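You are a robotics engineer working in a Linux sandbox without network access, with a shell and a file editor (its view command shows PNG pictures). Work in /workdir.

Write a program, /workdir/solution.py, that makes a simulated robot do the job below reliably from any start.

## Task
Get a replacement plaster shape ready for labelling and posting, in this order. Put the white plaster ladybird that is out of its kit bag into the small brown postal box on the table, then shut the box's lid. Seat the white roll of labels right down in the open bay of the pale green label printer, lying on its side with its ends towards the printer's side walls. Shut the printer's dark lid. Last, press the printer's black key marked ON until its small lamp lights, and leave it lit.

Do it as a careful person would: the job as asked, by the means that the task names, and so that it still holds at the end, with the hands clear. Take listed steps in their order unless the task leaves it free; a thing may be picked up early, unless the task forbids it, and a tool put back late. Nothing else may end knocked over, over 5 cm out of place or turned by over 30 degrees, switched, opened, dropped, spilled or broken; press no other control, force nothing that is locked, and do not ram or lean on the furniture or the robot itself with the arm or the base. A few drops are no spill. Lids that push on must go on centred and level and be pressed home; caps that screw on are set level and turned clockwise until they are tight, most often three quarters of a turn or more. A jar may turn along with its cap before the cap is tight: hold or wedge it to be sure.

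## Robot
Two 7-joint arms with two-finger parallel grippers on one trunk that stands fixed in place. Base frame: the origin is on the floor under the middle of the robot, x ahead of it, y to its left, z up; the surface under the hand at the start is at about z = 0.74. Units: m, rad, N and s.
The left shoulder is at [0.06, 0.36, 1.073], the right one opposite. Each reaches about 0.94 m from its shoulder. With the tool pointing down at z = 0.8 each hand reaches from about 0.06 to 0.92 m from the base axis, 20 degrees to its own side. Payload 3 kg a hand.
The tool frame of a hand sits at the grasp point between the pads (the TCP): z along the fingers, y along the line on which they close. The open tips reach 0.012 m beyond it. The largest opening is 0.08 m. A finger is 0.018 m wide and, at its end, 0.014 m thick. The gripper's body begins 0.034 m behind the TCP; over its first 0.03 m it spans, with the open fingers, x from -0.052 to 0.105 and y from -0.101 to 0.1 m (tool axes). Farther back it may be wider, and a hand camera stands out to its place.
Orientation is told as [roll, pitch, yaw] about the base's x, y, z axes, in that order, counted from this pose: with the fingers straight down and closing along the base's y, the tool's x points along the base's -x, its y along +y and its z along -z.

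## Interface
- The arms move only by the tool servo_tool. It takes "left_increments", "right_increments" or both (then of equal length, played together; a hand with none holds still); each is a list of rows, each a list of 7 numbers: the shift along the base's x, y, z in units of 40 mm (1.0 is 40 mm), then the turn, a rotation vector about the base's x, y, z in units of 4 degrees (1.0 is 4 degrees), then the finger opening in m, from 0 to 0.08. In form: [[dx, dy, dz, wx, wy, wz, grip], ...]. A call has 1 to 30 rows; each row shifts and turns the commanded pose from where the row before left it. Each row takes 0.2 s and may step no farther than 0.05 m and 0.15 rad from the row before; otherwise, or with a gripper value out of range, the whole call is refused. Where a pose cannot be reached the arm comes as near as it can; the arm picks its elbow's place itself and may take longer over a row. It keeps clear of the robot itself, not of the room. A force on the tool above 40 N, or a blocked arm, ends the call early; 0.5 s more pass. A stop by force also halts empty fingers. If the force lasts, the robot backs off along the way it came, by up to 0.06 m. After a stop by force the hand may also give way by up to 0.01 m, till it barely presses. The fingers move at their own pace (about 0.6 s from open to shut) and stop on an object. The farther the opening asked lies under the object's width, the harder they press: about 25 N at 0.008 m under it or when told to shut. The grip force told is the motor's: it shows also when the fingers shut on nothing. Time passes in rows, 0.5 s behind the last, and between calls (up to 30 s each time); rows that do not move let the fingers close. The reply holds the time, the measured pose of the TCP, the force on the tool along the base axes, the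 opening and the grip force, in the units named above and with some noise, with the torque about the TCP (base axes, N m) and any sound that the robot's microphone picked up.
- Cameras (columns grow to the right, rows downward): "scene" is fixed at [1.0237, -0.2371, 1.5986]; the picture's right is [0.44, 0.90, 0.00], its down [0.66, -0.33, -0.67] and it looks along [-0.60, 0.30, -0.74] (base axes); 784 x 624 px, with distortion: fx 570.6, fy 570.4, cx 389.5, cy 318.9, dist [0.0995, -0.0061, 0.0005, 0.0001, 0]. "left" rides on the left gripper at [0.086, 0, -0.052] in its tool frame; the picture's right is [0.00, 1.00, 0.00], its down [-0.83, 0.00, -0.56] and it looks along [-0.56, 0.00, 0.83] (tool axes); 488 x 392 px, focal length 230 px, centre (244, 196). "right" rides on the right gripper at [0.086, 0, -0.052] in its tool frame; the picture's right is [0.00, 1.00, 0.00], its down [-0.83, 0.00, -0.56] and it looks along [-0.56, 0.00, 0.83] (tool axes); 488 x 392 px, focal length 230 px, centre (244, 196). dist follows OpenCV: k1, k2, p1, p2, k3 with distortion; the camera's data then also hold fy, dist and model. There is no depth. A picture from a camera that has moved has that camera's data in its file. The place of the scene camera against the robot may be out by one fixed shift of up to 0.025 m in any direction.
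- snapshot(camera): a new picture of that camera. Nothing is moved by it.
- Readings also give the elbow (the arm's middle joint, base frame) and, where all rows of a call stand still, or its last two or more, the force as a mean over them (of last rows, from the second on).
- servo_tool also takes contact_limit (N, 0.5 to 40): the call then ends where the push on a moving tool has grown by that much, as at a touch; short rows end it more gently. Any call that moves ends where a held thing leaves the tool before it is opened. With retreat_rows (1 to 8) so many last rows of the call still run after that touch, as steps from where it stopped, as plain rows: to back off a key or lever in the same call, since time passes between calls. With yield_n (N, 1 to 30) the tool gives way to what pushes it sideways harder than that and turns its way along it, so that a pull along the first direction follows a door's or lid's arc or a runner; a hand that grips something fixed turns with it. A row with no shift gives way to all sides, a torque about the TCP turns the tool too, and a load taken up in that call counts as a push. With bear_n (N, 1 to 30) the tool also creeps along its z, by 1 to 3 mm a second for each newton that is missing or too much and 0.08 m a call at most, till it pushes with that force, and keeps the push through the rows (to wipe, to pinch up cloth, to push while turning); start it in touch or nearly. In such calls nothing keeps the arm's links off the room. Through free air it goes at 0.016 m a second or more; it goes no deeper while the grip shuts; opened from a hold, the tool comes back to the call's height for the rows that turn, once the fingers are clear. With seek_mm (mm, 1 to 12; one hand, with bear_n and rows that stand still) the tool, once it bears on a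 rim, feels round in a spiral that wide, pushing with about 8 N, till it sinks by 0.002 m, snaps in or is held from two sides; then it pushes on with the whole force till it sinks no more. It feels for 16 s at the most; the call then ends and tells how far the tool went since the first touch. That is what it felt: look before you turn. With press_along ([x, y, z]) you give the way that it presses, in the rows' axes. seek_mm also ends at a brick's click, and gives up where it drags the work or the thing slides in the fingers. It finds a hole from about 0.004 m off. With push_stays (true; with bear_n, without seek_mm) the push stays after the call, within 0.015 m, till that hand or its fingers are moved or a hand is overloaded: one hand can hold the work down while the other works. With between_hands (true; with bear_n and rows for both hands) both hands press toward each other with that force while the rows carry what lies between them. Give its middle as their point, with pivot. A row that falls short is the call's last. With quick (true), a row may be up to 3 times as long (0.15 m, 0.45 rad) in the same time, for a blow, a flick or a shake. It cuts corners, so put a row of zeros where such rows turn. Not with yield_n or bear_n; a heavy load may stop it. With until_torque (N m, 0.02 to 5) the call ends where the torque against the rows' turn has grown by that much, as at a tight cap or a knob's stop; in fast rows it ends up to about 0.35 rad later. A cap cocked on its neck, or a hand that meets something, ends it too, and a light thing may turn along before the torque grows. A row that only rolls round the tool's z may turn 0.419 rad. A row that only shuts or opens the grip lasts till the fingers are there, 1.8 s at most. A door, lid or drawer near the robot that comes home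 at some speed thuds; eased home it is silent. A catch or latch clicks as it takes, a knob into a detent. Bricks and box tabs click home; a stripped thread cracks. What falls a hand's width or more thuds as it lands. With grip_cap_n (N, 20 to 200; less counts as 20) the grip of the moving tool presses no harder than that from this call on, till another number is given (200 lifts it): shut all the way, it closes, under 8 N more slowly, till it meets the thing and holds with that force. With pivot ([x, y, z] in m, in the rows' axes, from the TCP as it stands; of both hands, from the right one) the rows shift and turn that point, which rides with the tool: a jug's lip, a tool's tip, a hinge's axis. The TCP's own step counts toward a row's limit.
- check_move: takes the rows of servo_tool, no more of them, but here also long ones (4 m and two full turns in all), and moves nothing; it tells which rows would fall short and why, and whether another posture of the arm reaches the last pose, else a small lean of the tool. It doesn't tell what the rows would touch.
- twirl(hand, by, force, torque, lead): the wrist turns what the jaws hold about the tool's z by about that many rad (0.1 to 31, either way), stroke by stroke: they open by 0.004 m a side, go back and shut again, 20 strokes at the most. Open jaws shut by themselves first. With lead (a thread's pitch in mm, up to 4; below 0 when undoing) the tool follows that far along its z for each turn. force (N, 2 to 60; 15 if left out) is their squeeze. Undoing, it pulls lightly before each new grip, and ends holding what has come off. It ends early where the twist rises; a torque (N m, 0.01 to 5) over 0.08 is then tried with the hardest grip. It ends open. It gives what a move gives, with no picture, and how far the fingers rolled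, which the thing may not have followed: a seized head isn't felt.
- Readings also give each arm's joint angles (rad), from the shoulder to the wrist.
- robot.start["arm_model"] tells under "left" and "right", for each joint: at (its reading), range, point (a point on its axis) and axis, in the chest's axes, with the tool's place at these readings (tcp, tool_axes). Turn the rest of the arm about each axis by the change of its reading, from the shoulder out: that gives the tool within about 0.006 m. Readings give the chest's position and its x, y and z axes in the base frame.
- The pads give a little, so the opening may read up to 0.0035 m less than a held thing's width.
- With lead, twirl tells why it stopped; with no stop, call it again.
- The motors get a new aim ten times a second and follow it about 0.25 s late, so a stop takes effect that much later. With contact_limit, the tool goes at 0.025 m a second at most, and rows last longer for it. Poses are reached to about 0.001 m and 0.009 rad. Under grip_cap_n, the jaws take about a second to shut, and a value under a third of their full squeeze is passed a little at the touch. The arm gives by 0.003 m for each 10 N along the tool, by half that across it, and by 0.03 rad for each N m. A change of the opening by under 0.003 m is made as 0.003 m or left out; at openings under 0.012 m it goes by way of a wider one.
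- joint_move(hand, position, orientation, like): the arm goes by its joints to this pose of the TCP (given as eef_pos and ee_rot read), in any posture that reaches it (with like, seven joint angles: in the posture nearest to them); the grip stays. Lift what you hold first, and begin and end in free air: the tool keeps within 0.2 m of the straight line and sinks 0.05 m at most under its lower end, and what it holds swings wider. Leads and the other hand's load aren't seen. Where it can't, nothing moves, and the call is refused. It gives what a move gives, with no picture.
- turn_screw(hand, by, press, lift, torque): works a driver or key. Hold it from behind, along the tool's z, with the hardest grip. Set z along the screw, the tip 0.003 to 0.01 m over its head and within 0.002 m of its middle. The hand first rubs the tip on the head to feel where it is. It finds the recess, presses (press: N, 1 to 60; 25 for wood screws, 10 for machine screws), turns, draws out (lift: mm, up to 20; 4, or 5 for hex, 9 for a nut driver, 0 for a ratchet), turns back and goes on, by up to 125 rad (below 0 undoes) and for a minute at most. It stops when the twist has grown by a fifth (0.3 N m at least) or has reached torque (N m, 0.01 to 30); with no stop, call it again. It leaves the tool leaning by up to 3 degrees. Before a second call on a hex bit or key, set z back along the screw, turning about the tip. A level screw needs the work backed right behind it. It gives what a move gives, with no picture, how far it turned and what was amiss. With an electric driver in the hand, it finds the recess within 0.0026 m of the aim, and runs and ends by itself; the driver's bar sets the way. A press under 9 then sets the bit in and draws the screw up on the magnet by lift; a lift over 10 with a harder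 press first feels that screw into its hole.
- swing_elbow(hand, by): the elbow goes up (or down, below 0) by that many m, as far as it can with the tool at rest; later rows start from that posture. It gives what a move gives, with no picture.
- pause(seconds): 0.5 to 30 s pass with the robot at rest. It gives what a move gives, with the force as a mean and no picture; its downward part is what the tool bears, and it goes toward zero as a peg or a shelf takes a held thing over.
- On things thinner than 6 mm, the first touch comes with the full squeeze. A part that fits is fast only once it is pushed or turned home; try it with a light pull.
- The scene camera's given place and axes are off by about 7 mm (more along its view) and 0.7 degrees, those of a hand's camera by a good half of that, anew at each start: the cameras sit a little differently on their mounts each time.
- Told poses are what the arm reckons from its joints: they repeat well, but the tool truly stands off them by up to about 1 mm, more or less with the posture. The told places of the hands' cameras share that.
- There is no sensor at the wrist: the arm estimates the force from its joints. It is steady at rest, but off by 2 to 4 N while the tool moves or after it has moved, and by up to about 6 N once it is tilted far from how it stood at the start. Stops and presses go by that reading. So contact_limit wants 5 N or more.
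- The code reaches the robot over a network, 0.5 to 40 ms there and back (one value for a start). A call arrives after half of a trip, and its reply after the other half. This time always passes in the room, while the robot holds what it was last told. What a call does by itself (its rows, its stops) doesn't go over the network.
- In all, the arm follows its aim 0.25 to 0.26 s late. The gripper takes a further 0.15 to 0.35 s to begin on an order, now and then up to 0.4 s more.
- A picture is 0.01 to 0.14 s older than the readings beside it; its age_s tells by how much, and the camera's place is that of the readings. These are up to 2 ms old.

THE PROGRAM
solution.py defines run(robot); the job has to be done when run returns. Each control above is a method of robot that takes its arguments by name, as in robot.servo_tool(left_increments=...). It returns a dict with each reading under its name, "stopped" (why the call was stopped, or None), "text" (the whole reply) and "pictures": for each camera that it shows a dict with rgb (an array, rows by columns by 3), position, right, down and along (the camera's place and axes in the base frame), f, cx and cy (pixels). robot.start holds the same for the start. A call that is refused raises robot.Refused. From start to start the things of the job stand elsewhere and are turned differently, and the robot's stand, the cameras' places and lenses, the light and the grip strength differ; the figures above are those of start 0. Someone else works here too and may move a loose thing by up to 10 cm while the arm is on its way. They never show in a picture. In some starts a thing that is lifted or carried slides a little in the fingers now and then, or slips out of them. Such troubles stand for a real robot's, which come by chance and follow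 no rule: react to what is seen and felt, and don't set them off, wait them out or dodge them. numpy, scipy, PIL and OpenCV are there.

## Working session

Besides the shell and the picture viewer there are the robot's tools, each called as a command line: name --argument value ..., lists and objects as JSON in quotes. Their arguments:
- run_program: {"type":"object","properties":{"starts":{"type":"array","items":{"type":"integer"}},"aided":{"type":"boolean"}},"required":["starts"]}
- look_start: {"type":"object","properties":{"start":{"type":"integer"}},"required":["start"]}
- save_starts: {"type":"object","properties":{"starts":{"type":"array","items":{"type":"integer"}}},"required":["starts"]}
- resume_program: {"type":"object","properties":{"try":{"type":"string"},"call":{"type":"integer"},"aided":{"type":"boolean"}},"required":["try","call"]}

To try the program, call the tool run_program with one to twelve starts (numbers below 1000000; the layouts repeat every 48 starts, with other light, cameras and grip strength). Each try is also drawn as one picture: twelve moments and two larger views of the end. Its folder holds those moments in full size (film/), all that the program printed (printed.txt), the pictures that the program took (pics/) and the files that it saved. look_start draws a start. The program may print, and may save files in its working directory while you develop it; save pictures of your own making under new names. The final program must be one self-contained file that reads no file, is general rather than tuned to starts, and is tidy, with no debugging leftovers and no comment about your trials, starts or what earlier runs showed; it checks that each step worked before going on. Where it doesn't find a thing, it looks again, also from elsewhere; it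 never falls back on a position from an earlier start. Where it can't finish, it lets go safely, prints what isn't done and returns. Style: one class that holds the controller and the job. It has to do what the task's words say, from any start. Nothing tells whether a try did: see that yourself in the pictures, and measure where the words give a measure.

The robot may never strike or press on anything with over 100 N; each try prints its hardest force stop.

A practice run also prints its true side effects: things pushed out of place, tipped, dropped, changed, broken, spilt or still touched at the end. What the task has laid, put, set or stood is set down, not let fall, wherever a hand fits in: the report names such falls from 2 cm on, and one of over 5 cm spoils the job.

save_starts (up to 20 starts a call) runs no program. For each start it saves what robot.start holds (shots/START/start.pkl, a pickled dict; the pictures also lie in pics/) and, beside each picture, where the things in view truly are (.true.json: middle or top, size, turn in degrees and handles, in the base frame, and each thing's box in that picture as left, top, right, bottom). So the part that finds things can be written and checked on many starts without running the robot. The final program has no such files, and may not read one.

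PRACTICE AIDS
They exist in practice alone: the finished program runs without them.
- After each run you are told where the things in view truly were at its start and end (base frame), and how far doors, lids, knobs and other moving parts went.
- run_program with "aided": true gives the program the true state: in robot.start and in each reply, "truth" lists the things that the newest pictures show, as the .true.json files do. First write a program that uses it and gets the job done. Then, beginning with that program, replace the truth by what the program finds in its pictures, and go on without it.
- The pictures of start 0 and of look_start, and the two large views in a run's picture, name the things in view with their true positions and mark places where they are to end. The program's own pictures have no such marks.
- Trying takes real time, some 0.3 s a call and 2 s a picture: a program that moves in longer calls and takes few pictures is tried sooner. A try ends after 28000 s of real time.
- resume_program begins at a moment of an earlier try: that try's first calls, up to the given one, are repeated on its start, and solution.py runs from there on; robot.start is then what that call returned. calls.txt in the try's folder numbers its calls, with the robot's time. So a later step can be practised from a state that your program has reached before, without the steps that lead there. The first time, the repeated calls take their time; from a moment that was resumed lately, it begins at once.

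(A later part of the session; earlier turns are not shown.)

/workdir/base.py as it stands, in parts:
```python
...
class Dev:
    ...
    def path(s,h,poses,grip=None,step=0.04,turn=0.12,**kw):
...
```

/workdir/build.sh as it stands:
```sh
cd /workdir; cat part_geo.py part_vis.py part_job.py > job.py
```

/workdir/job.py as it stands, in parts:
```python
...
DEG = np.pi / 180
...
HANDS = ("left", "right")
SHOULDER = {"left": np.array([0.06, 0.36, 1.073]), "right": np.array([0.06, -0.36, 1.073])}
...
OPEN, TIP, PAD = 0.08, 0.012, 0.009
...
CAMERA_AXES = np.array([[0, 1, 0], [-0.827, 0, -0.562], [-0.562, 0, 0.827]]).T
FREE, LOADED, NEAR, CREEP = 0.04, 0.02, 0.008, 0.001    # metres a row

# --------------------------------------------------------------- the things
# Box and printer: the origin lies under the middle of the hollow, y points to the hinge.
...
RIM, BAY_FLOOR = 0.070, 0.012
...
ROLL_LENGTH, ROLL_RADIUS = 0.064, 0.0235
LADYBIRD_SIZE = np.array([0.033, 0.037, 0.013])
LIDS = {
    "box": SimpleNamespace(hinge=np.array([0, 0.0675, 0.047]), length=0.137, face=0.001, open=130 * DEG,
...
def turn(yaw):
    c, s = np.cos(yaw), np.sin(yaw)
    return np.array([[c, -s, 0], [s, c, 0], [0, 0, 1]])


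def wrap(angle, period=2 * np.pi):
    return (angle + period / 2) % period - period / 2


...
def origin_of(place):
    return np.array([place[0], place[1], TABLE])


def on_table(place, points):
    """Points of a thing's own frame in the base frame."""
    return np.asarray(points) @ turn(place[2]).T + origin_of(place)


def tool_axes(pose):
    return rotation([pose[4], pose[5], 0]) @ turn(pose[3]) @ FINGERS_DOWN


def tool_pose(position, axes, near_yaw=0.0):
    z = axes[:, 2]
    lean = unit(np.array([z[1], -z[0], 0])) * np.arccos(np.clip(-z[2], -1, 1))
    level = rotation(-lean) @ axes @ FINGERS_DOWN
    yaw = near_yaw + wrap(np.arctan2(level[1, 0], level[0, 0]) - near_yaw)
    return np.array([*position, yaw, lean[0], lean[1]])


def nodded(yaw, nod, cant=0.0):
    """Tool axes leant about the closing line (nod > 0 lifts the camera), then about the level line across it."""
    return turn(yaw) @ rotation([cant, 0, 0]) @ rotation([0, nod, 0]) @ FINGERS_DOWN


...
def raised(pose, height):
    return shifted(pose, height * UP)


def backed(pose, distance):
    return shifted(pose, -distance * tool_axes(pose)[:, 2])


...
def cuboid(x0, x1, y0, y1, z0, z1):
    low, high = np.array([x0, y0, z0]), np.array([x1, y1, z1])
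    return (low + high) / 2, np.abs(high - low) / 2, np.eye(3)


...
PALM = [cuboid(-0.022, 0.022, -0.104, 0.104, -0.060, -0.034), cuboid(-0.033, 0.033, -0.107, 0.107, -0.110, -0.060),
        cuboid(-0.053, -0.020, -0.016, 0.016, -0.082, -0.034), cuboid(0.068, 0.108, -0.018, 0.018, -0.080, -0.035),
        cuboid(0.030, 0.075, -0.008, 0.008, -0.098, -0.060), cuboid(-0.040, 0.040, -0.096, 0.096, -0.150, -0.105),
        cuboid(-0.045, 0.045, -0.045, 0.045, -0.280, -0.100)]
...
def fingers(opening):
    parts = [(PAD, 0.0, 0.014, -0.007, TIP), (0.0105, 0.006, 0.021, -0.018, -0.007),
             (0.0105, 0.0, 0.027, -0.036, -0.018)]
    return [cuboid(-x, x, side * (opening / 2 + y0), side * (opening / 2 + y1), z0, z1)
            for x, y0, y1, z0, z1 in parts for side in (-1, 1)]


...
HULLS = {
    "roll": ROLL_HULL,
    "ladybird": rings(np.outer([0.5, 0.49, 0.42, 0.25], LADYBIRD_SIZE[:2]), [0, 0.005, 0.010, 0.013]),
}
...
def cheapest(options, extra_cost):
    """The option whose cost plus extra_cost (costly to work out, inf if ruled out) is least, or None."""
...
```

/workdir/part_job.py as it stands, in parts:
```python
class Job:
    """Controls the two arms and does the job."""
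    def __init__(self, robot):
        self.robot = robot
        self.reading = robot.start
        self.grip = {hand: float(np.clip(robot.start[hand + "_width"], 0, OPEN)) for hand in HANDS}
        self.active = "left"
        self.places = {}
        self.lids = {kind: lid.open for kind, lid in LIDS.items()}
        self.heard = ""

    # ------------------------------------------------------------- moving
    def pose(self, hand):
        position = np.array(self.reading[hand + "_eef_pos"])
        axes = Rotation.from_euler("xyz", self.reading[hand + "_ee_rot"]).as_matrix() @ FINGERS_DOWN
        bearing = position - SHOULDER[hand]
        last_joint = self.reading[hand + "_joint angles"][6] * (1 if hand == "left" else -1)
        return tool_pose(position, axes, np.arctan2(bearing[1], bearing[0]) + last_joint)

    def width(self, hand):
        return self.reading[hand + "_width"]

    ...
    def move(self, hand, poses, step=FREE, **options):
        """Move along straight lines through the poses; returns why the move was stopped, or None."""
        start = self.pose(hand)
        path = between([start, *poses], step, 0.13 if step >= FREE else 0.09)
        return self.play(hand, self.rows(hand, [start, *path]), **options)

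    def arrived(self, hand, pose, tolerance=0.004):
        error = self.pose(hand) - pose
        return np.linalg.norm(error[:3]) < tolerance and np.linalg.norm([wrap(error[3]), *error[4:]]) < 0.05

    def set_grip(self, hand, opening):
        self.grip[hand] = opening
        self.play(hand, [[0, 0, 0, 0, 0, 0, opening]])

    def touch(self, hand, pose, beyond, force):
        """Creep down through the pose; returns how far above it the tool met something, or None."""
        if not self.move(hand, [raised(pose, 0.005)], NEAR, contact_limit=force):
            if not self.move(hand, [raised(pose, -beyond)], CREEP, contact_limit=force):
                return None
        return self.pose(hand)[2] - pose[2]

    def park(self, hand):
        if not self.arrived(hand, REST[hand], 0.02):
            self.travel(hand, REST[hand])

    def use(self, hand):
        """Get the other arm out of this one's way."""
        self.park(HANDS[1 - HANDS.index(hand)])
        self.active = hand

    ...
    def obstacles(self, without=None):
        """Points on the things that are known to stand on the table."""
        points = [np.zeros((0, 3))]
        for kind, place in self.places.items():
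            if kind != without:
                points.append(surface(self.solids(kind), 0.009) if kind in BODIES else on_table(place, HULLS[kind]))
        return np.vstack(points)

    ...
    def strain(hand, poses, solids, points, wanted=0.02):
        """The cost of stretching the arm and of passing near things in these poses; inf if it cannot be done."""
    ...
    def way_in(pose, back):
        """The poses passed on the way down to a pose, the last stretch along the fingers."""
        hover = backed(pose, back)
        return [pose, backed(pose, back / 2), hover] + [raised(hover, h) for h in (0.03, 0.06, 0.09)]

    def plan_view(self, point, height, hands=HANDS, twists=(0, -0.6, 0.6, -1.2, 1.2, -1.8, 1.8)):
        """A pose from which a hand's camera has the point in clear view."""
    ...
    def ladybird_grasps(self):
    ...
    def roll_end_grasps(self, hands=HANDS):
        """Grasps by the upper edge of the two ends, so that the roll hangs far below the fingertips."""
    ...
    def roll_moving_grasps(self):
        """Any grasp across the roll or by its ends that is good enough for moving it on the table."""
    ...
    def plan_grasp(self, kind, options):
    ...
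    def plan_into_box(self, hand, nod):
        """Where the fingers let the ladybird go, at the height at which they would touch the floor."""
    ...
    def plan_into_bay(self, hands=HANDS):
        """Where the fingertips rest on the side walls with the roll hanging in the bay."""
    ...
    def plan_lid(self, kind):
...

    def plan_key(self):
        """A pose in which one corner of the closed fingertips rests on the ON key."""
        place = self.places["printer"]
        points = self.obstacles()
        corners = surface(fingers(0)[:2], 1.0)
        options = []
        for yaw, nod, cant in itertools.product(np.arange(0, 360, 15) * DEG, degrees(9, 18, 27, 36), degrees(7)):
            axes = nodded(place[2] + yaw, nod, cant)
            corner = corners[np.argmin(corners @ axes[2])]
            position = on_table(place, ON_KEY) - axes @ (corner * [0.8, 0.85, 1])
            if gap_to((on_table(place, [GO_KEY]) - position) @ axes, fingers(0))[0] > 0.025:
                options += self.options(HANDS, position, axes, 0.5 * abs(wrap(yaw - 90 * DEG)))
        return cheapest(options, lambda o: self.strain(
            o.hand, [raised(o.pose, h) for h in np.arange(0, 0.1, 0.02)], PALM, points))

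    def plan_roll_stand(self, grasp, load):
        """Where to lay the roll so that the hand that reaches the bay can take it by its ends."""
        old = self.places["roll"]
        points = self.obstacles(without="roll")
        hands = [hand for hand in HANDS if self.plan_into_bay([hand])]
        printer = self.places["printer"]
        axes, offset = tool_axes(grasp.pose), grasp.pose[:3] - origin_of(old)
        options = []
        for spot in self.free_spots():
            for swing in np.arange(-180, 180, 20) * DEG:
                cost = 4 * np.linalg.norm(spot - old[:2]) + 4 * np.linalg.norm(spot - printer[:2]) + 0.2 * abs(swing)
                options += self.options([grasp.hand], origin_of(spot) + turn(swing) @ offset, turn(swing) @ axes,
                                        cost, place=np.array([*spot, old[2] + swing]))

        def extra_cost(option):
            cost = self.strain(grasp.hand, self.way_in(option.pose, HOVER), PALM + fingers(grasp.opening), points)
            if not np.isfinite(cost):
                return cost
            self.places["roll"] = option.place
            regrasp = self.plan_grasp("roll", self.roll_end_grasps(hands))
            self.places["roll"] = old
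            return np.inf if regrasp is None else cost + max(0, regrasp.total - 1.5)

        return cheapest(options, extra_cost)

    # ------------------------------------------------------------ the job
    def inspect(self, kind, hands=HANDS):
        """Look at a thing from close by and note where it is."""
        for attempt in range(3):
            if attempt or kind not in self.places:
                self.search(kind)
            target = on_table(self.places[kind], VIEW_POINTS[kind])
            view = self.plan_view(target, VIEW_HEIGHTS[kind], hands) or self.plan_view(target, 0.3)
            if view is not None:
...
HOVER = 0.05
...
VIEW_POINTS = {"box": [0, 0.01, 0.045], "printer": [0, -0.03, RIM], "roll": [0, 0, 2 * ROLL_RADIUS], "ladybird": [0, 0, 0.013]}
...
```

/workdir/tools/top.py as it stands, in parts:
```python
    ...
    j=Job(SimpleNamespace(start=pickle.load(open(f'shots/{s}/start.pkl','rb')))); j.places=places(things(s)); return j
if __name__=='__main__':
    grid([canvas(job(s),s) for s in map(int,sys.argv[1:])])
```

```bash
cd /workdir && python3 - <<'EOF'
j=open('part_job.py').read()
a=j.index("    # ------------------------------------------------------------ the job")
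head=j[:a]
head=head.replace('''        self.heard = ""

''','''        self.heard = ""
        self.overview = []
        self.held = None

''',1)
tail='''    # ------------------------------------------------------------- seeing
    def look(self, camera):
        return Picture(self.robot.snapshot(camera=camera)["pictures"][camera])

    def survey(self, shift=0.0):
        """Photograph the table from above with each hand's camera."""
        self.overview = []
        for hand in sorted(HANDS, key=lambda hand: hand == self.active):
            self.use(hand)
            self.grip[hand] = OPEN
            side = np.sign(SHOULDER[hand][1])
            for x in (0.42, 0.66):
                position = np.array([x, side * (0.13 + shift), 1.08])
                self.travel(hand, tool_pose(position, nodded(-0.2 * side, -14 * DEG)))
                self.overview.append(self.look(hand))

    def note(self, kind, sighting):
        self.places[kind] = sighting.place
        if kind in LIDS:
            self.lids[kind] = sighting.lid

    def search(self, kind, anew=True):
        """Find a thing anywhere on the table."""
        for attempt, shift in enumerate((0.0, 0.12, -0.1)):
            if attempt or anew:
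                self.survey(shift)
            sightings = [s for s in (self.find(kind, picture) for picture in self.overview) if s]
            if sightings:
                return self.note(kind, max(sightings, key=lambda s: s.score))
        raise RuntimeError(f"the {kind} was not found")

    def inspect(self, kind):
        """Look at a thing from close by and note where it is."""
        for attempt in range(4):
            if attempt > 1:
                self.search(kind)
            target = on_table(self.places[kind], VIEW_POINTS[kind])
            view = attempt != 1 and self.plan_view(target, VIEW_HEIGHTS[kind]) or self.plan_view(target, 0.3)
            if view:
                self.use(view.hand)
                self.grip[view.hand] = OPEN
                self.travel(view.hand, view.pose)
                if self.watch(kind, view.hand):
                    return
        raise RuntimeError(f"the {kind} could not be seen from close by")

    def watch(self, kind, hand):
        """Measure a thing's place with the hand's camera until it is at rest; says whether it was seen."""
        for _ in range(6):
            sighting = self.find(kind, self.look(hand), self.places[kind])
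            if sighting is None:
                return False
            shift = np.linalg.norm(sighting.place[:2] - self.places[kind][:2])
            self.note(kind, sighting)
            if shift < 0.004:
                break
            self.reading = self.robot.pause(seconds=0.5)
        return True

    # ----------------------------------------------------------- handling
    def pick(self, kind, plan):
        """Grasp a thing and lift it a little; returns the grasp, or None if plan() finds none."""
        for _ in range(8):
            grasp = plan()
            if grasp is None:
                return None
            hand, planned = grasp.hand, self.places[kind]
            self.use(hand)
            self.grip[hand] = grasp.opening
            if not self.travel(hand, backed(grasp.pose, HOVER)) or not self.watch(kind, hand):
                self.inspect(kind)
                continue
            place = self.places[kind]
            swing = wrap(place[2] - planned[2], np.pi) if kind == "roll" else 0.0
            if np.linalg.norm(place[:2] - planned[:2]) > 0.008 or abs(swing) > 6 * DEG:
                continue
            position = origin_of(place) + turn(swing) @ (grasp.pose[:3] - origin_of(planned))
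            grasp.pose = tool_pose(position, turn(swing) @ tool_axes(grasp.pose), grasp.pose[3])
            if self.close_on(kind, grasp):
                self.held = grasp
                return grasp
            self.let_go(hand, grasp.opening)
            if not self.watch(kind, hand):
                self.inspect(kind)
        raise RuntimeError(f"the {kind} could not be picked up")

    def close_on(self, kind, grasp):
        """Go down round the thing, make sure that it is still there, grip and lift; says whether it is held."""
        hand = grasp.hand
        if self.move(hand, [backed(grasp.pose, 0.03), grasp.pose], NEAR, contact_limit=7):
            return False
        if not self.arrived(hand, grasp.pose, 0.0007):
            self.move(hand, [grasp.pose], CREEP)
        sighting = self.find(kind, self.look(hand), self.places[kind])
        if sighting and np.linalg.norm(sighting.place[:2] - self.places[kind][:2]) > 0.005:
            return False
        self.set_grip(hand, 0.0)
        if not self.holds(grasp):
            return False
        grasp.pose = self.pose(hand)
        self.move(hand, [raised(grasp.pose, 0.015)], NEAR)
        return self.holds(grasp)

    def holds(self, grasp):
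        return grasp.size[0] < self.width(grasp.hand) < grasp.size[1]

    def carry(self, kind, grasp, goal):
        """Take the held thing to a pose; if it slips out on the way, find it again and return False."""
        hand = grasp.hand
        points = (on_table(self.places[kind], HULLS[kind]) - grasp.pose[:3]) @ tool_axes(grasp.pose)
        low, high = points.min(0), points.max(0)
        load = SimpleNamespace(kind=kind, hang=high[2], solid=cuboid(*np.c_[low, high].ravel()))
        for _ in range(3):
            if self.travel(hand, goal, load) or not self.holds(grasp):
                break
        else:
            raise RuntimeError(f"the hand is held up while it carries the {kind}")
        if self.holds(grasp):
            return True
        print(f"The {kind} slipped out of the fingers; looking for it.")
        self.held = None
        self.places[kind] = np.array([*self.pose(hand)[:2], self.places[kind][2]])
        return False

    def let_go(self, hand, opening):
        self.set_grip(hand, opening)
        self.held = None
        self.move(hand, [backed(self.pose(hand), HOVER)], NEAR)

    def move_roll(self, worth):
        """Lay the roll elsewhere on the table; worth() tells the cost of what is to follow from its new place."""
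        grasp = self.pick("roll", lambda: self.plan_grasp("roll", self.roll_moving_grasps()))
        if grasp is None:
            raise RuntimeError("no hand can grasp the roll where it lies")
        goal = self.plan_roll_stand(grasp, worth)
        if goal is None:
            raise RuntimeError("there is no free place to lay the roll")
        if self.carry("roll", grasp, raised(goal.pose, 0.015)):
            self.touch(grasp.hand, goal.pose, 0.004, 6)
            self.let_go(grasp.hand, grasp.opening)
            self.places["roll"] = goal.place

    # ------------------------------------------------------------ the job
    def find_things(self):
        self.survey()
        for kind in ("printer", "box", "roll", "ladybird"):
            self.search(kind, anew=False)
        for kind in ("box", "printer", "roll"):
            self.inspect(kind)

    def pack_ladybird(self):
        def plan():
            return self.plan_grasp("ladybird", self.ladybird_grasps())

        for _ in range(6):
            self.inspect("ladybird")
            if self.in_box():
                del self.places["ladybird"]
                return
            grasp = self.pick("ladybird", plan)
            if grasp is None:
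                self.move_roll(plan)
                self.inspect("roll")
                continue
            hand, nod = grasp.hand, np.arcsin(tool_axes(grasp.pose)[2, 0])
            goal = self.plan_into_box(hand, nod)
            if goal is None:
                raise RuntimeError("the hand cannot reach into the box")
            if not self.carry("ladybird", grasp, raised(goal.pose, 0.075)):
                continue
            self.watch("box", hand)
            goal = self.plan_into_box(hand, nod) or goal
            self.move(hand, [raised(goal.pose, 0.075)], NEAR)
            print("floor touch", self.touch(hand, goal.pose, 0.005, 6))
            self.move(hand, [raised(self.pose(hand), 0.001)], CREEP)
            self.let_go(hand, 0.05)
            self.places["ladybird"] = np.array([*goal.pose[:2], 0])
        raise RuntimeError("the ladybird is not in the box")

    def in_box(self):
        box = self.places["box"]
        x, y, _ = (origin_of(self.places["ladybird"]) - origin_of(box)) @ turn(box[2])
        return abs(x) < 0.07 and abs(y) < 0.06

    def shut_lid(self, kind):
        for _ in range(4):
            self.inspect(kind)
            if self.lids[kind] < 2 * DEG:
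                return
            sweep = self.plan_lid(kind)
            if sweep is None:
                raise RuntimeError(f"no hand can get behind the lid of the {kind}")
            hand, poses = sweep.hand, sweep.poses
            self.use(hand)
            self.grip[hand] = 0.0
            self.travel(hand, backed(poses[0], 0.04))
            if not self.move(hand, poses[:1], NEAR, contact_limit=7):
                if not self.move(hand, poses[1:-1], NEAR):
                    print("lid touch", self.touch(hand, poses[-1], 0.005, 10), self.heard)
                    self.lids[kind] = 0.0
            self.move(hand, [backed(self.pose(hand), 0.05)], LOADED)
        raise RuntimeError(f"the lid of the {kind} is not shut")

    def load_roll(self):
        for _ in range(7):
            self.inspect("roll")
            if self.in_bay():
                del self.places["roll"]
                return
            ways = [way for way in (self.plan_into_bay([hand]) for hand in HANDS) if way]
            if not ways:
                raise RuntimeError("no hand reaches the printer's bay")
            hands = [way.hand for way in ways if way.total < min(other.total for other in ways) + 3]

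            def plan():
                return self.plan_grasp("roll", self.roll_end_grasps(hands))

            grasp = self.pick("roll", plan)
            if grasp is None:
                self.move_roll(plan)
                continue
            hand = grasp.hand
            goal = self.plan_into_bay([hand])
            if not self.carry("roll", grasp, raised(goal.pose, 0.06)):
                continue
            self.watch("printer", hand)
            goal = self.plan_into_bay([hand]) or goal
            self.move(hand, [raised(goal.pose, 0.06)], NEAR)
            print("rim touch", self.touch(hand, goal.pose, 0.003, 6))
            self.let_go(hand, 0.074)
            self.places["roll"] = self.places["printer"].copy()
        raise RuntimeError("the roll is not in the bay")

    def in_bay(self):
        return np.linalg.norm(self.places["roll"][:2] - self.places["printer"][:2]) < 0.02

    def switch_on(self):
        for force in (8, 10, 14, None):
            self.inspect("printer")
            if self.lamp_lit():
                return
            press = self.plan_key()
            if press is None or force is None:
                break
            hand = press.hand
            self.use(hand)
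            self.grip[hand] = 0.0
            self.travel(hand, raised(press.pose, 0.04))
            self.watch("printer", hand)
            press = self.plan_key([hand]) or press
            self.move(hand, [raised(press.pose, 0.04)], NEAR)
            self.heard = ""
            print("key touch", self.touch(hand, press.pose, 0.006, force), self.heard)
            self.move(hand, [raised(press.pose, 0.04)], NEAR)
        raise RuntimeError("the printer's lamp is not lit")

    def withdraw(self):
        """Put back what is still held, and take both hands clear."""
        grasp = self.held
        if grasp and self.holds(grasp):
            self.travel(grasp.hand, raised(grasp.pose, 0.02))
            self.touch(grasp.hand, grasp.pose, 0.004, 6)
            self.let_go(grasp.hand, grasp.opening)
        for hand in HANDS:
            self.park(hand)

    def work(self):
        steps = [("find the things", self.find_things),
                 ("put the ladybird into the box", self.pack_ladybird),
                 ("shut the box", lambda: self.shut_lid("box")),
                 ("seat the roll in the printer", self.load_roll),
                 ("shut the printer", lambda: self.shut_lid("printer")),
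                 ("switch the printer on", self.switch_on)]
        try:
            while steps:
                steps[0][1]()
                print("Done:", steps.pop(0)[0])
        except (RuntimeError, self.robot.Refused) as trouble:
            print(f"Stopped: {trouble}. Not done: {'; '.join(name for name, _ in steps)}.")
        self.withdraw()


def run(robot):
    Job(robot).work()
'''
head=head.replace("def plan_key(self):","def plan_key(self, hands=HANDS):").replace("options += self.options(HANDS, position, axes, 0.5 * abs","options += self.options(hands, position, axes, 0.5 * abs")
a=head.index("    def plan_roll_stand")
head=head[:a]+'''    def plan_roll_stand(self, grasp, next_grasp):
        """Where on the bare table to lay the roll so that next_grasp() finds an easy one."""
        old, printer = self.places["roll"], self.places["printer"]
        points = self.obstacles(without="roll")
        axes, offset = tool_axes(grasp.pose), grasp.pose[:3] - origin_of(old)
        options = []
        for spot in self.free_spots():
            if np.linalg.norm(points[:, :2] - spot, axis=1).min() < 0.07:
                continue
            for swing in np.arange(-180, 180, 20) * DEG:
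                cost = 4 * np.linalg.norm(spot - old[:2]) + 4 * np.linalg.norm(spot - printer[:2]) + 0.2 * abs(swing)
                options += self.options([grasp.hand], origin_of(spot) + turn(swing) @ offset, turn(swing) @ axes,
                                        cost, place=np.array([*spot, old[2] + swing]))

        def extra_cost(option):
            cost = self.strain(grasp.hand, self.way_in(option.pose, HOVER), PALM + fingers(grasp.opening), points)
            if not np.isfinite(cost):
                return cost
            self.places["roll"] = option.place
            following = next_grasp()
            self.places["roll"] = old
            return np.inf if following is None else cost + max(0, following.total - 1.5)

        return cheapest(options, extra_cost)

'''
open('part_job.py','w').write(head+tail)
g=open('part_geo.py').read()
g=g.replace("# metres a row\n","# metres a row\nHOVER = 0.05\n")
g=g.replace("LADYBIRD_SIZE =","ROLL_DEPTH = TIP + ROLL_RADIUS - 0.007    # from the TCP to the roll's axis, held by the edge of its ends\nLADYBIRD_SIZE =",1)
g=g.replace("LIDS = {",'''VIEW_POINTS = {"box": [0, 0.01, 0.045], "printer": [0, -0.03, RIM], "roll": [0, 0, 0.047], "ladybird": [0, 0, 0.013]}
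VIEW_HEIGHTS = {"box": 0.27, "printer": 0.22, "roll": 0.2, "ladybird": 0.2}
LIDS = {''')
open('part_geo.py','w').write(g)
EOF
cat > part_vis.py <<'EOF'

class Picture:
    def __init__(self, data):
        self.data = data
EOF
cat > dev.py <<'EOF'
"""Aided wrapper: truth in place of vision, logs pictures."""
import sys,pickle,time,os; sys.path[:0]=['/workdir','/workdir/tools']
from job import *; import job
from layouts import places
def table(tr):
    T={}
    for t in (tr.get('things',tr) if isinstance(tr,dict) else tr or []): T.setdefault(t['name']+('_site' if t['name']=='postal box' and 'top' in t else ''),t)
    return T
LID={'box':'postal box lid','printer':'printer lid'}
class Logged(Job):
    n=0; known={}
    def play(s,hand,rows,**o):
        r=super().play(hand,rows,**o)
        if r and not ('contact_limit' in o and 'limit' in r): print('  STOP t%.0f'%s.reading['time'],sys._getframe(2).f_code.co_name,r[:150],np.round(s.pose(hand),3))
        return r
    def travel(s,hand,goal,load=None):
        r=super().travel(hand,goal,load)
        if not r: print('  travel short t%.0f'%s.reading['time'],sys._getframe(1).f_code.co_name,hand,np.round(goal,3),np.round(s.pose(hand)-goal,3),s.reading[hand+'_joint angles'])
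        return r
    def snap(s,camera):
        o=s.robot.snapshot(camera=camera); d=dict(o['pictures'][camera]); T=table(o.get('truth')); s.known={**s.known,**T}
        chain=[]; f=sys._getframe(2)
        while f and f.f_code.co_name!='work': chain.append(f.f_code.co_name); f=f.f_back
        rec=dict(pic={k:v for k,v in d.items() if k!='rgb'},png=cv2.imencode('.png',np.array(d['rgb']))[1],camera=camera,truth=T,known=s.known,chain=chain,
                 places=dict(s.places),lids=dict(s.lids),read={k:v for k,v in s.reading.items() if k.startswith(('left','right','time'))},held=s.held is not None,grip=dict(s.grip))
        pickle.dump(rec,open('p%03d.pkl'%s.n,'wb')); s.n+=1
        return d,T
class Aided(Logged):
    def look(s,camera):
        d,T=s.snap(camera); return SimpleNamespace(T=T)
    def find(s,kind,picture,near=None):
        P=places(picture.T)
        if kind not in P: return None
        if kind in('roll','ladybird'):
            t=picture.T['label roll' if kind=='roll' else 'plaster ladybird']
            if t['tilt']>10: print('  tilted',t)
        if near is not None and np.linalg.norm(near[:2]-P[kind][:2])>.006: print('  moved t%.0f'%s.reading['time'],kind,np.round(P[kind]-near,3),sys._getframe(2).f_code.co_name)
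        return SimpleNamespace(place=P[kind],score=1,lid=s.known[LID[kind]]['now']*DEG if kind in LID else 0)
    def lamp_lit(s): return 'click' in s.heard and s.pressed
    pressed=False
    def plan_key(s,*a): s.pressed=True; return super().plan_key(*a)
    def free_spots(s):
        P=np.array([p[:2] for p in s.places.values()]+[t['centre'][:2] for n,t in s.known.items() if n=='plaster ladybird']); hull=cv2.convexHull(P.astype(np.float32))
        others=np.array([t['centre'][:2] for n,t in s.known.items() if 'centre' in t and not any(w in n for w in('postal','printer','label','ladybird'))]+[[9,9]])
        return [np.array([x,y]) for x in np.arange(.4,.9,.025) for y in np.arange(-.3,.4,.025) if cv2.pointPolygonTest(hull,(float(x),float(y)),True)>-.04 and np.linalg.norm(others-[x,y],axis=1).min()>.1]
EOF
cat > solution.py <<'EOF'
import sys; sys.path.insert(0,'/workdir')
from dev import *
def run(robot): Aided(robot).work()
EOF
sh build.sh; python3 -c "import dev"
```

```text
(no output)
```

run_program --starts '[0,3]' --aided true

```text
start 0: the program ran to its end; ended at 161 s after 91 calls; force stops 0; side effects: none; picture: runs/009_start0/film.png
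truly, at the start (base frame, m): plaster ladybird middle [0.482, 0.02, 0.746], turned -158.0 degrees; postal box top [0.516, -0.162, 0.743], turned -174.0 degrees; postal box lid middle [0.527, -0.277, 0.845], turned to 130.0 degrees (shut 0.0, open 130.0); label roll middle [0.745, 0.343, 0.764], turned 60.0 degrees; label roll bay top [0.557, 0.231, 0.752], turned 76.0 degrees; printer lid middle [0.506, 0.244, 0.848], turned to 110.0 degrees (shut 0.0, open 110.0); printer power key middle [0.603, 0.188, 0.81], slid to -0.0 (shut 0.0, open 0.002); printer print key middle [0.618, 0.247, 0.81], slid to -0.0 (shut 0.0, open 0.002); label printer middle [0.597, 0.221, 0.775], turned 76.0 degrees; crimson and blue paint strip middle [0.631, 0.464, 0.766], turned -93.0 degrees; large dotted plaster heart middle [0.663, 0.459, 0.765], turned -89.0 degrees; lips painting kit middle [0.664, 0.472, 0.767], turned -87.0 degrees; plaster sweetheart plaque middle [0.615, 0.457, 0.747], turned -89.0 degrees; sweetheart painting kit middle [0.615, 0.469, 0.749], turned -93.0 degrees; self-seal flap middle [0.563, 0.467, 0.749], turned to 0.0 degrees (shut 0.0, open 165.0); red and peach paint strip middle [0.585, 0.468, 0.748], turned -97.0 degrees
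truly, at the end (base frame, m): postal box top [0.516, -0.161, 0.743], turned -174.0 degrees; postal box lid middle [0.515, -0.153, 0.785], turned to -0.0 degrees (shut 0.0, open 130.0); label roll middle [0.552, 0.232, 0.776], turned -104.0 degrees; printer lid middle [0.556, 0.231, 0.813], turned to -0.0 degrees (shut 0.0, open 110.0); printer power key middle [0.603, 0.188, 0.81], slid to -0.0 (shut 0.0, open 0.002); magenta and lilac paint strip middle [0.501, 0.554, 0.766], turned -93.0 degrees; red and pink paint strip middle [0.477, 0.468, 0.748], turned -97.0 degrees; ring painting kit middle [0.509, 0.47, 0.749], turned -92.0 degrees; frame painting kit middle [0.534, 0.556, 0.767], turned -91.0 degrees; pink and yellow paint strip middle [0.46, 0.557, 0.748], turned -89.0 degrees; plaster heart frame middle [0.534, 0.556, 0.765], turned -89.0 degrees; plaster heart ring middle [0.511, 0.463, 0.747], turned -89.0 degrees; cloud painting kit middle [0.49, 0.561, 0.749], turned -88.0 degrees; plaster button cloud middle [0.485, 0.555, 0.746], turned -89.0 degrees; mini paint brush middle [0.511, 0.51, 0.743], turned 176.0 degrees; ornate plaster heart middle [0.534, 0.488, 0.747], turned -89.0 degrees
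truly, parts that move: postal box lid turns from 0 (shut) to 130 (open) degrees: 130 at the start, -0 to 130 on the way, -0 at the end; printer lid turns from 0 (shut) to 110 (open) degrees: 110 at the start, -0 to 110 on the way, -0 at the end; printer power key slides from 0 (shut) to 2 (open) mm: -0 at the start, -0 to 1.1 on the way, -0 at the end; printer print key slides from 0 (shut) to 2 (open) mm: -0 at the start, -0 to -0 on the way, -0 at the end; self-seal flap turns from 0 (shut) to 165 (open) degrees: 0 at the start, 0 to 0 on the way, 0 at the end; lilac paint lid turns from 0 (shut) to 150 (open) degrees: -0 at the start, -0 to -0 on the way, -0 at the end; magenta paint lid turns from 0 (shut) to 150 (open) degrees: -0 at the start, -0 to -0 on the way, -0 at the end; blue paint lid turns from 0 (shut) to 150 (open) degrees: -0 at the start, -0 to -0 on the way, -0 at the end
Done: find the things
  STOP t41 touch stopped in row 10 (left hand): the force on the tool changed by as much as was asked; the commanded pose now lies on the row's line, as far along as t [ 5.150e-01 -1.540e-01  7.580e-01 -1.201e+00  1.000e-03 -3.000e-03]
floor touch -0.0013999999999999568
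Done: put the ladybird into the box
  STOP t73 touch stopped in row 11 (right hand): the force on the tool changed by as much as was asked; the commanded pose now lies on the row's line, as far along as  [ 0.511 -0.111  0.8    1.674 -0.003  0.009]
lid touch 0.00019999999999997797 
Done: shut the box
  STOP t104 touch stopped in row 9 (left hand): the force on the tool changed by as much as was asked; the commanded pose now lies on the row's line, as far along as th [ 0.562  0.23   0.823 -3.389  0.016  0.065]
rim touch 0.0003014231331849304
  tilted {'name': 'label roll', 'centre': [0.552, 0.232, 0.776], 'size': [0.064, 0.047, 0.047], 'yaw': -104.0, 'tilt': 13, 'foot_top_z': [0.748, 0.804]}
  tilted {'name': 'label roll', 'centre': [0.552, 0.232, 0.776], 'size': [0.064, 0.047, 0.047], 'yaw': -104.0, 'tilt': 13, 'foot_top_z': [0.748, 0.804]}
Done: seat the roll in the printer
  STOP t127 touch stopped in row 11 (left hand): the force on the tool changed by as much as was asked; the commanded pose now lies on the row's line, as far along as t [ 0.583  0.263  0.827 -0.241 -0.002 -0.001]
lid touch 0.000300000000000078 click
Done: shut the printer
  STOP t148 touch stopped in row 8 (left hand): the force on the tool changed by as much as was asked; the commanded pose now lies on the row's line, as far along as th [ 0.61   0.197  0.825 -3.399  0.08  -0.186]
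key touch -0.0012320929933359315 click
Done: switch the printer on

start 3: the program ran to its end; ended at 94 s after 55 calls; force stops 0; side effects: none; picture: runs/009_start3/film.png
truly, at the start (base frame, m): plaster ladybird middle [0.795, 0.202, 0.746], turned -102.0 degrees; postal box top [0.473, -0.163, 0.743], turned 79.0 degrees; postal box lid middle [0.36, -0.142, 0.845], turned to 130.0 degrees (shut 0.0, open 130.0); label roll middle [0.827, -0.011, 0.764], turned 175.0 degrees; label roll bay top [0.605, 0.075, 0.752], turned 106.0 degrees; printer lid middle [0.554, 0.06, 0.848], turned to 110.0 degrees (shut 0.0, open 110.0); printer power key middle [0.666, 0.061, 0.81], slid to -0.0 (shut 0.0, open 0.002); postal box middle [0.473, -0.163, 0.762], turned 79.0 degrees; printer print key middle [0.649, 0.118, 0.81], slid to -0.0 (shut 0.0, open 0.002); label printer middle [0.644, 0.086, 0.775], turned 106.0 degrees
truly, at the end (base frame, m): postal box top [0.474, -0.164, 0.743], turned 79.0 degrees; postal box lid middle [0.482, -0.166, 0.785], turned to -0.0 degrees (shut 0.0, open 130.0); label roll middle [0.911, -0.007, 0.764], turned 180.0 degrees; label roll bay top [0.605, 0.075, 0.752], turned 106.0 degrees; printer lid middle [0.554, 0.06, 0.848], turned to 110.0 degrees (shut 0.0, open 110.0); printer power key middle [0.666, 0.061, 0.81], slid to -0.0 (shut 0.0, open 0.002)
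truly, parts that move: postal box lid turns from 0 (shut) to 130 (open) degrees: 130 at the start, -0 to 130 on the way, -0 at the end; printer lid turns from 0 (shut) to 110 (open) degrees: 110 at the start, 110 to 110 on the way, 110 at the end; printer power key slides from 0 (shut) to 2 (open) mm: -0 at the start, -0 to -0 on the way, -0 at the end; printer print key slides from 0 (shut) to 2 (open) mm: -0 at the start, -0 to -0 on the way, -0 at the end; pink paint lid turns from 0 (shut) to 150 (open) degrees: -0 at the start, -0 to -0 on the way, -0 at the end; peach paint lid turns from 0 (shut) to 150 (open) degrees: -0 at the start, -0 to -0 on the way, -0 at the end; self-seal flap turns from 0 (shut) to 165 (open) degrees: 0 at the start, 0 to 0 on the way, 0 at the end; blue paint lid turns from 0 (shut) to 150 (open) degrees: -0 at the start, -0 to -0 on the way, -0 at the end
Done: find the things
  STOP t48 touch stopped in row 11 (left hand): the force on the tool changed by as much as was asked; the commanded pose now lies on the row's line, as far along as t [ 4.810e-01 -1.650e-01  7.580e-01 -3.073e+00  0.000e+00 -2.000e-03]
floor touch -0.0015000000000000568
Done: put the ladybird into the box
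  STOP t75 touch stopped in row 11 (left hand): the force on the tool changed by as much as was asked; the commanded pose now lies on the row's line, as far along as t [ 0.523 -0.172  0.8   -0.173  0.002 -0.002]
lid touch -0.000200000000000089 
Done: shut the box
  tilted {'name': 'label roll', 'centre': [0.911, -0.007, 0.764], 'size': [0.064, 0.047, 0.047], 'yaw': 180.0, 'tilt': 44, 'foot_top_z': [0.731, 0.797]}
  moved t88 roll [0.084 0.004 0.087] pick
  tilted {'name': 'label roll', 'centre': [0.911, -0.007, 0.764], 'size': [0.064, 0.047, 0.047], 'yaw': 180.0, 'tilt': 44, 'foot_top_z': [0.731, 0.797]}
Stopped: no hand can grasp the roll where it lies. Not done: seat the roll in the printer; shut the printer; switch the printer on.
```

View /workdir/runs/009_start0/film.png

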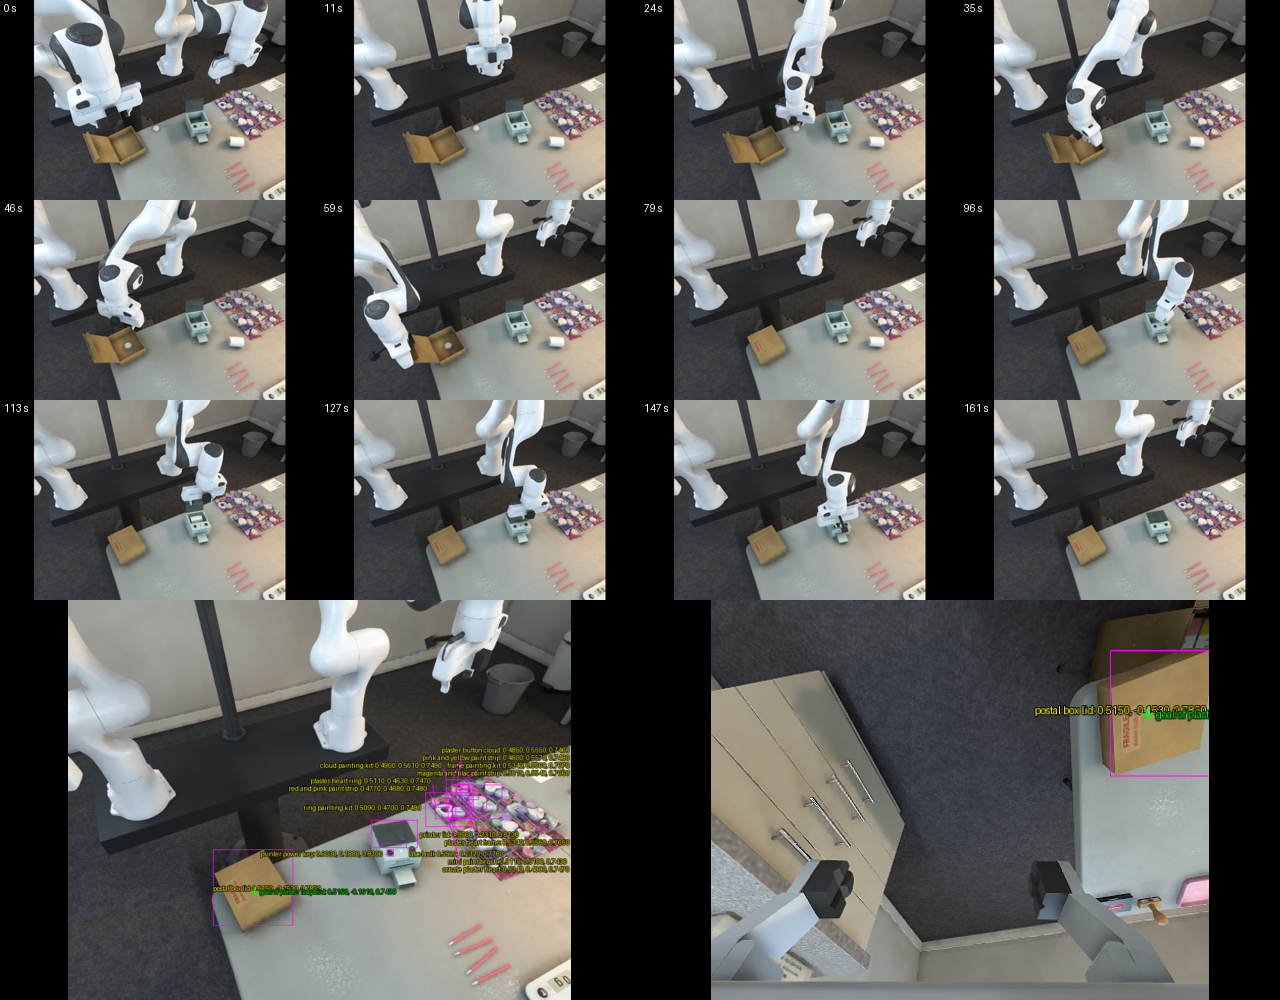

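```bash
cd /workdir && cat > tools/recs.py <<'EOF'
import sys,glob,pickle; sys.path[:0]=['/workdir','/workdir/tools']
import numpy as np,cv2
def load(f):
    r=pickle.load(open(f,'rb')); r['pic']['rgb']=cv2.imdecode(r.pop('png'),1); r['file']=f; return r
def sheet(ims,cols=4,sc=1,out='/workdir/v/m.png'):
    h=max(i.shape[0] for i in ims); w=max(i.shape[1] for i in ims); M=np.zeros((-(-len(ims)//cols)*h,cols*w,3),np.uint8)
    for k,i in enumerate(ims): M[k//cols*h:k//cols*h+i.shape[0],k%cols*w:k%cols*w+i.shape[1]]=i
    cv2.imwrite(out,cv2.resize(M,None,fx=sc,fy=sc,interpolation=cv2.INTER_AREA))
def label(im,t): cv2.putText(im,t,(3,14),0,.45,(0,255,255),1); return im
if __name__=='__main__':
    fs=sorted(glob.glob(sys.argv[1]+'/p[0-9]*.pkl')); fs=fs[int(sys.argv[2]):int(sys.argv[3])] if sys.argv[2:] else fs
    sheet([label(np.ascontiguousarray(r['pic']['rgb'][...,::-1]),r['file'][-7:-4]+' '+' '.join(r['chain'][::-1])) for r in map(load,fs)],5,.8)
EOF
python3 tools/recs.py runs/009_start0
```

```text
(no output)
```

View /workdir/v/m.png

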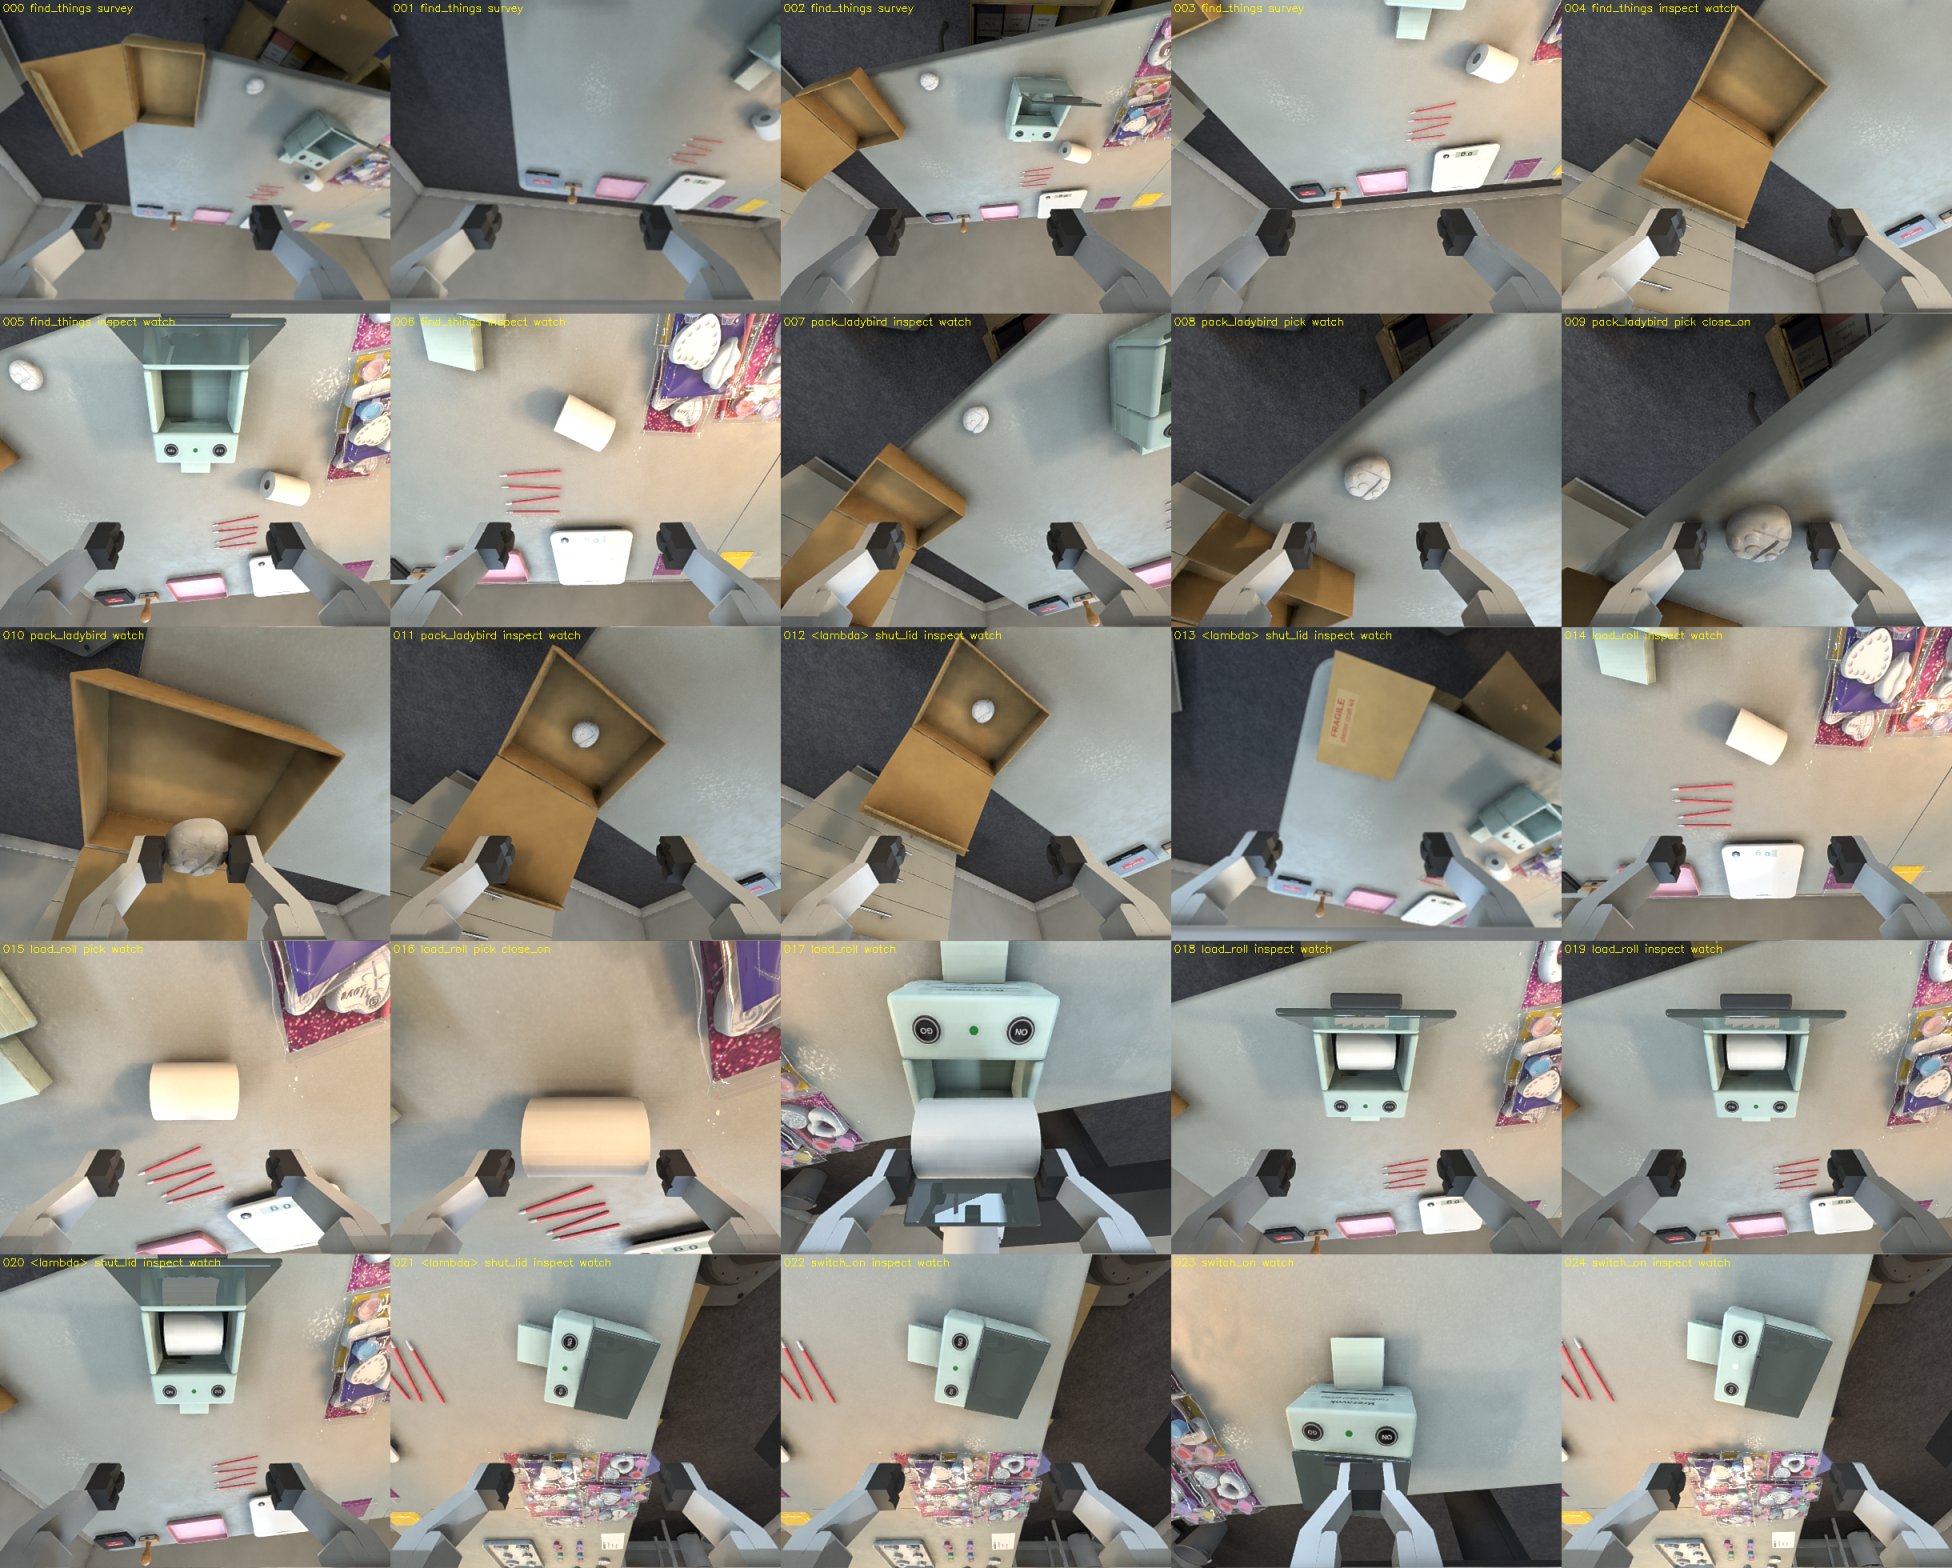

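```bash
cd /workdir && sed -i 's/nodded(-0.2 \* side, -14 \* DEG)/nodded(-0.2 * side, 18 * DEG)/; s/for x in (0.42, 0.66):/for x in (0.44, 0.68):/' part_job.py && python3 - <<'EOF'
d=open('dev.py').read()
d=d.replace("and 'limit' in r)","and 'as much as was asked' in r and sys._getframe(2).f_code.co_name=='touch')")
d=d.replace("if t['tilt']>10: print('  tilted',t)","if t['foot_top_z'][1]-t['foot_top_z'][0]>(.068 if kind=='roll' else .016) or t['centre'][2]>.779: print('  odd',t)")
d=d.replace("r[:150]","r[:110]")
d=d.replace("LID={",'''import builtins
np.set_printoptions(suppress=True,precision=3,linewidth=200)
def _print(*a):
    t=' '.join(('%.4f'%x if isinstance(x,float) else str(x)) for x in a); open('log.txt','a').write(t+'\\n')
    if not t.startswith(('Done','floor touch','lid touch','rim touch','key touch')): builtins.print(t)
print=job.print=_print
LID={''')
open('dev.py','w').write(d)
EOF
sh build.sh
```

```text
(no output)
```

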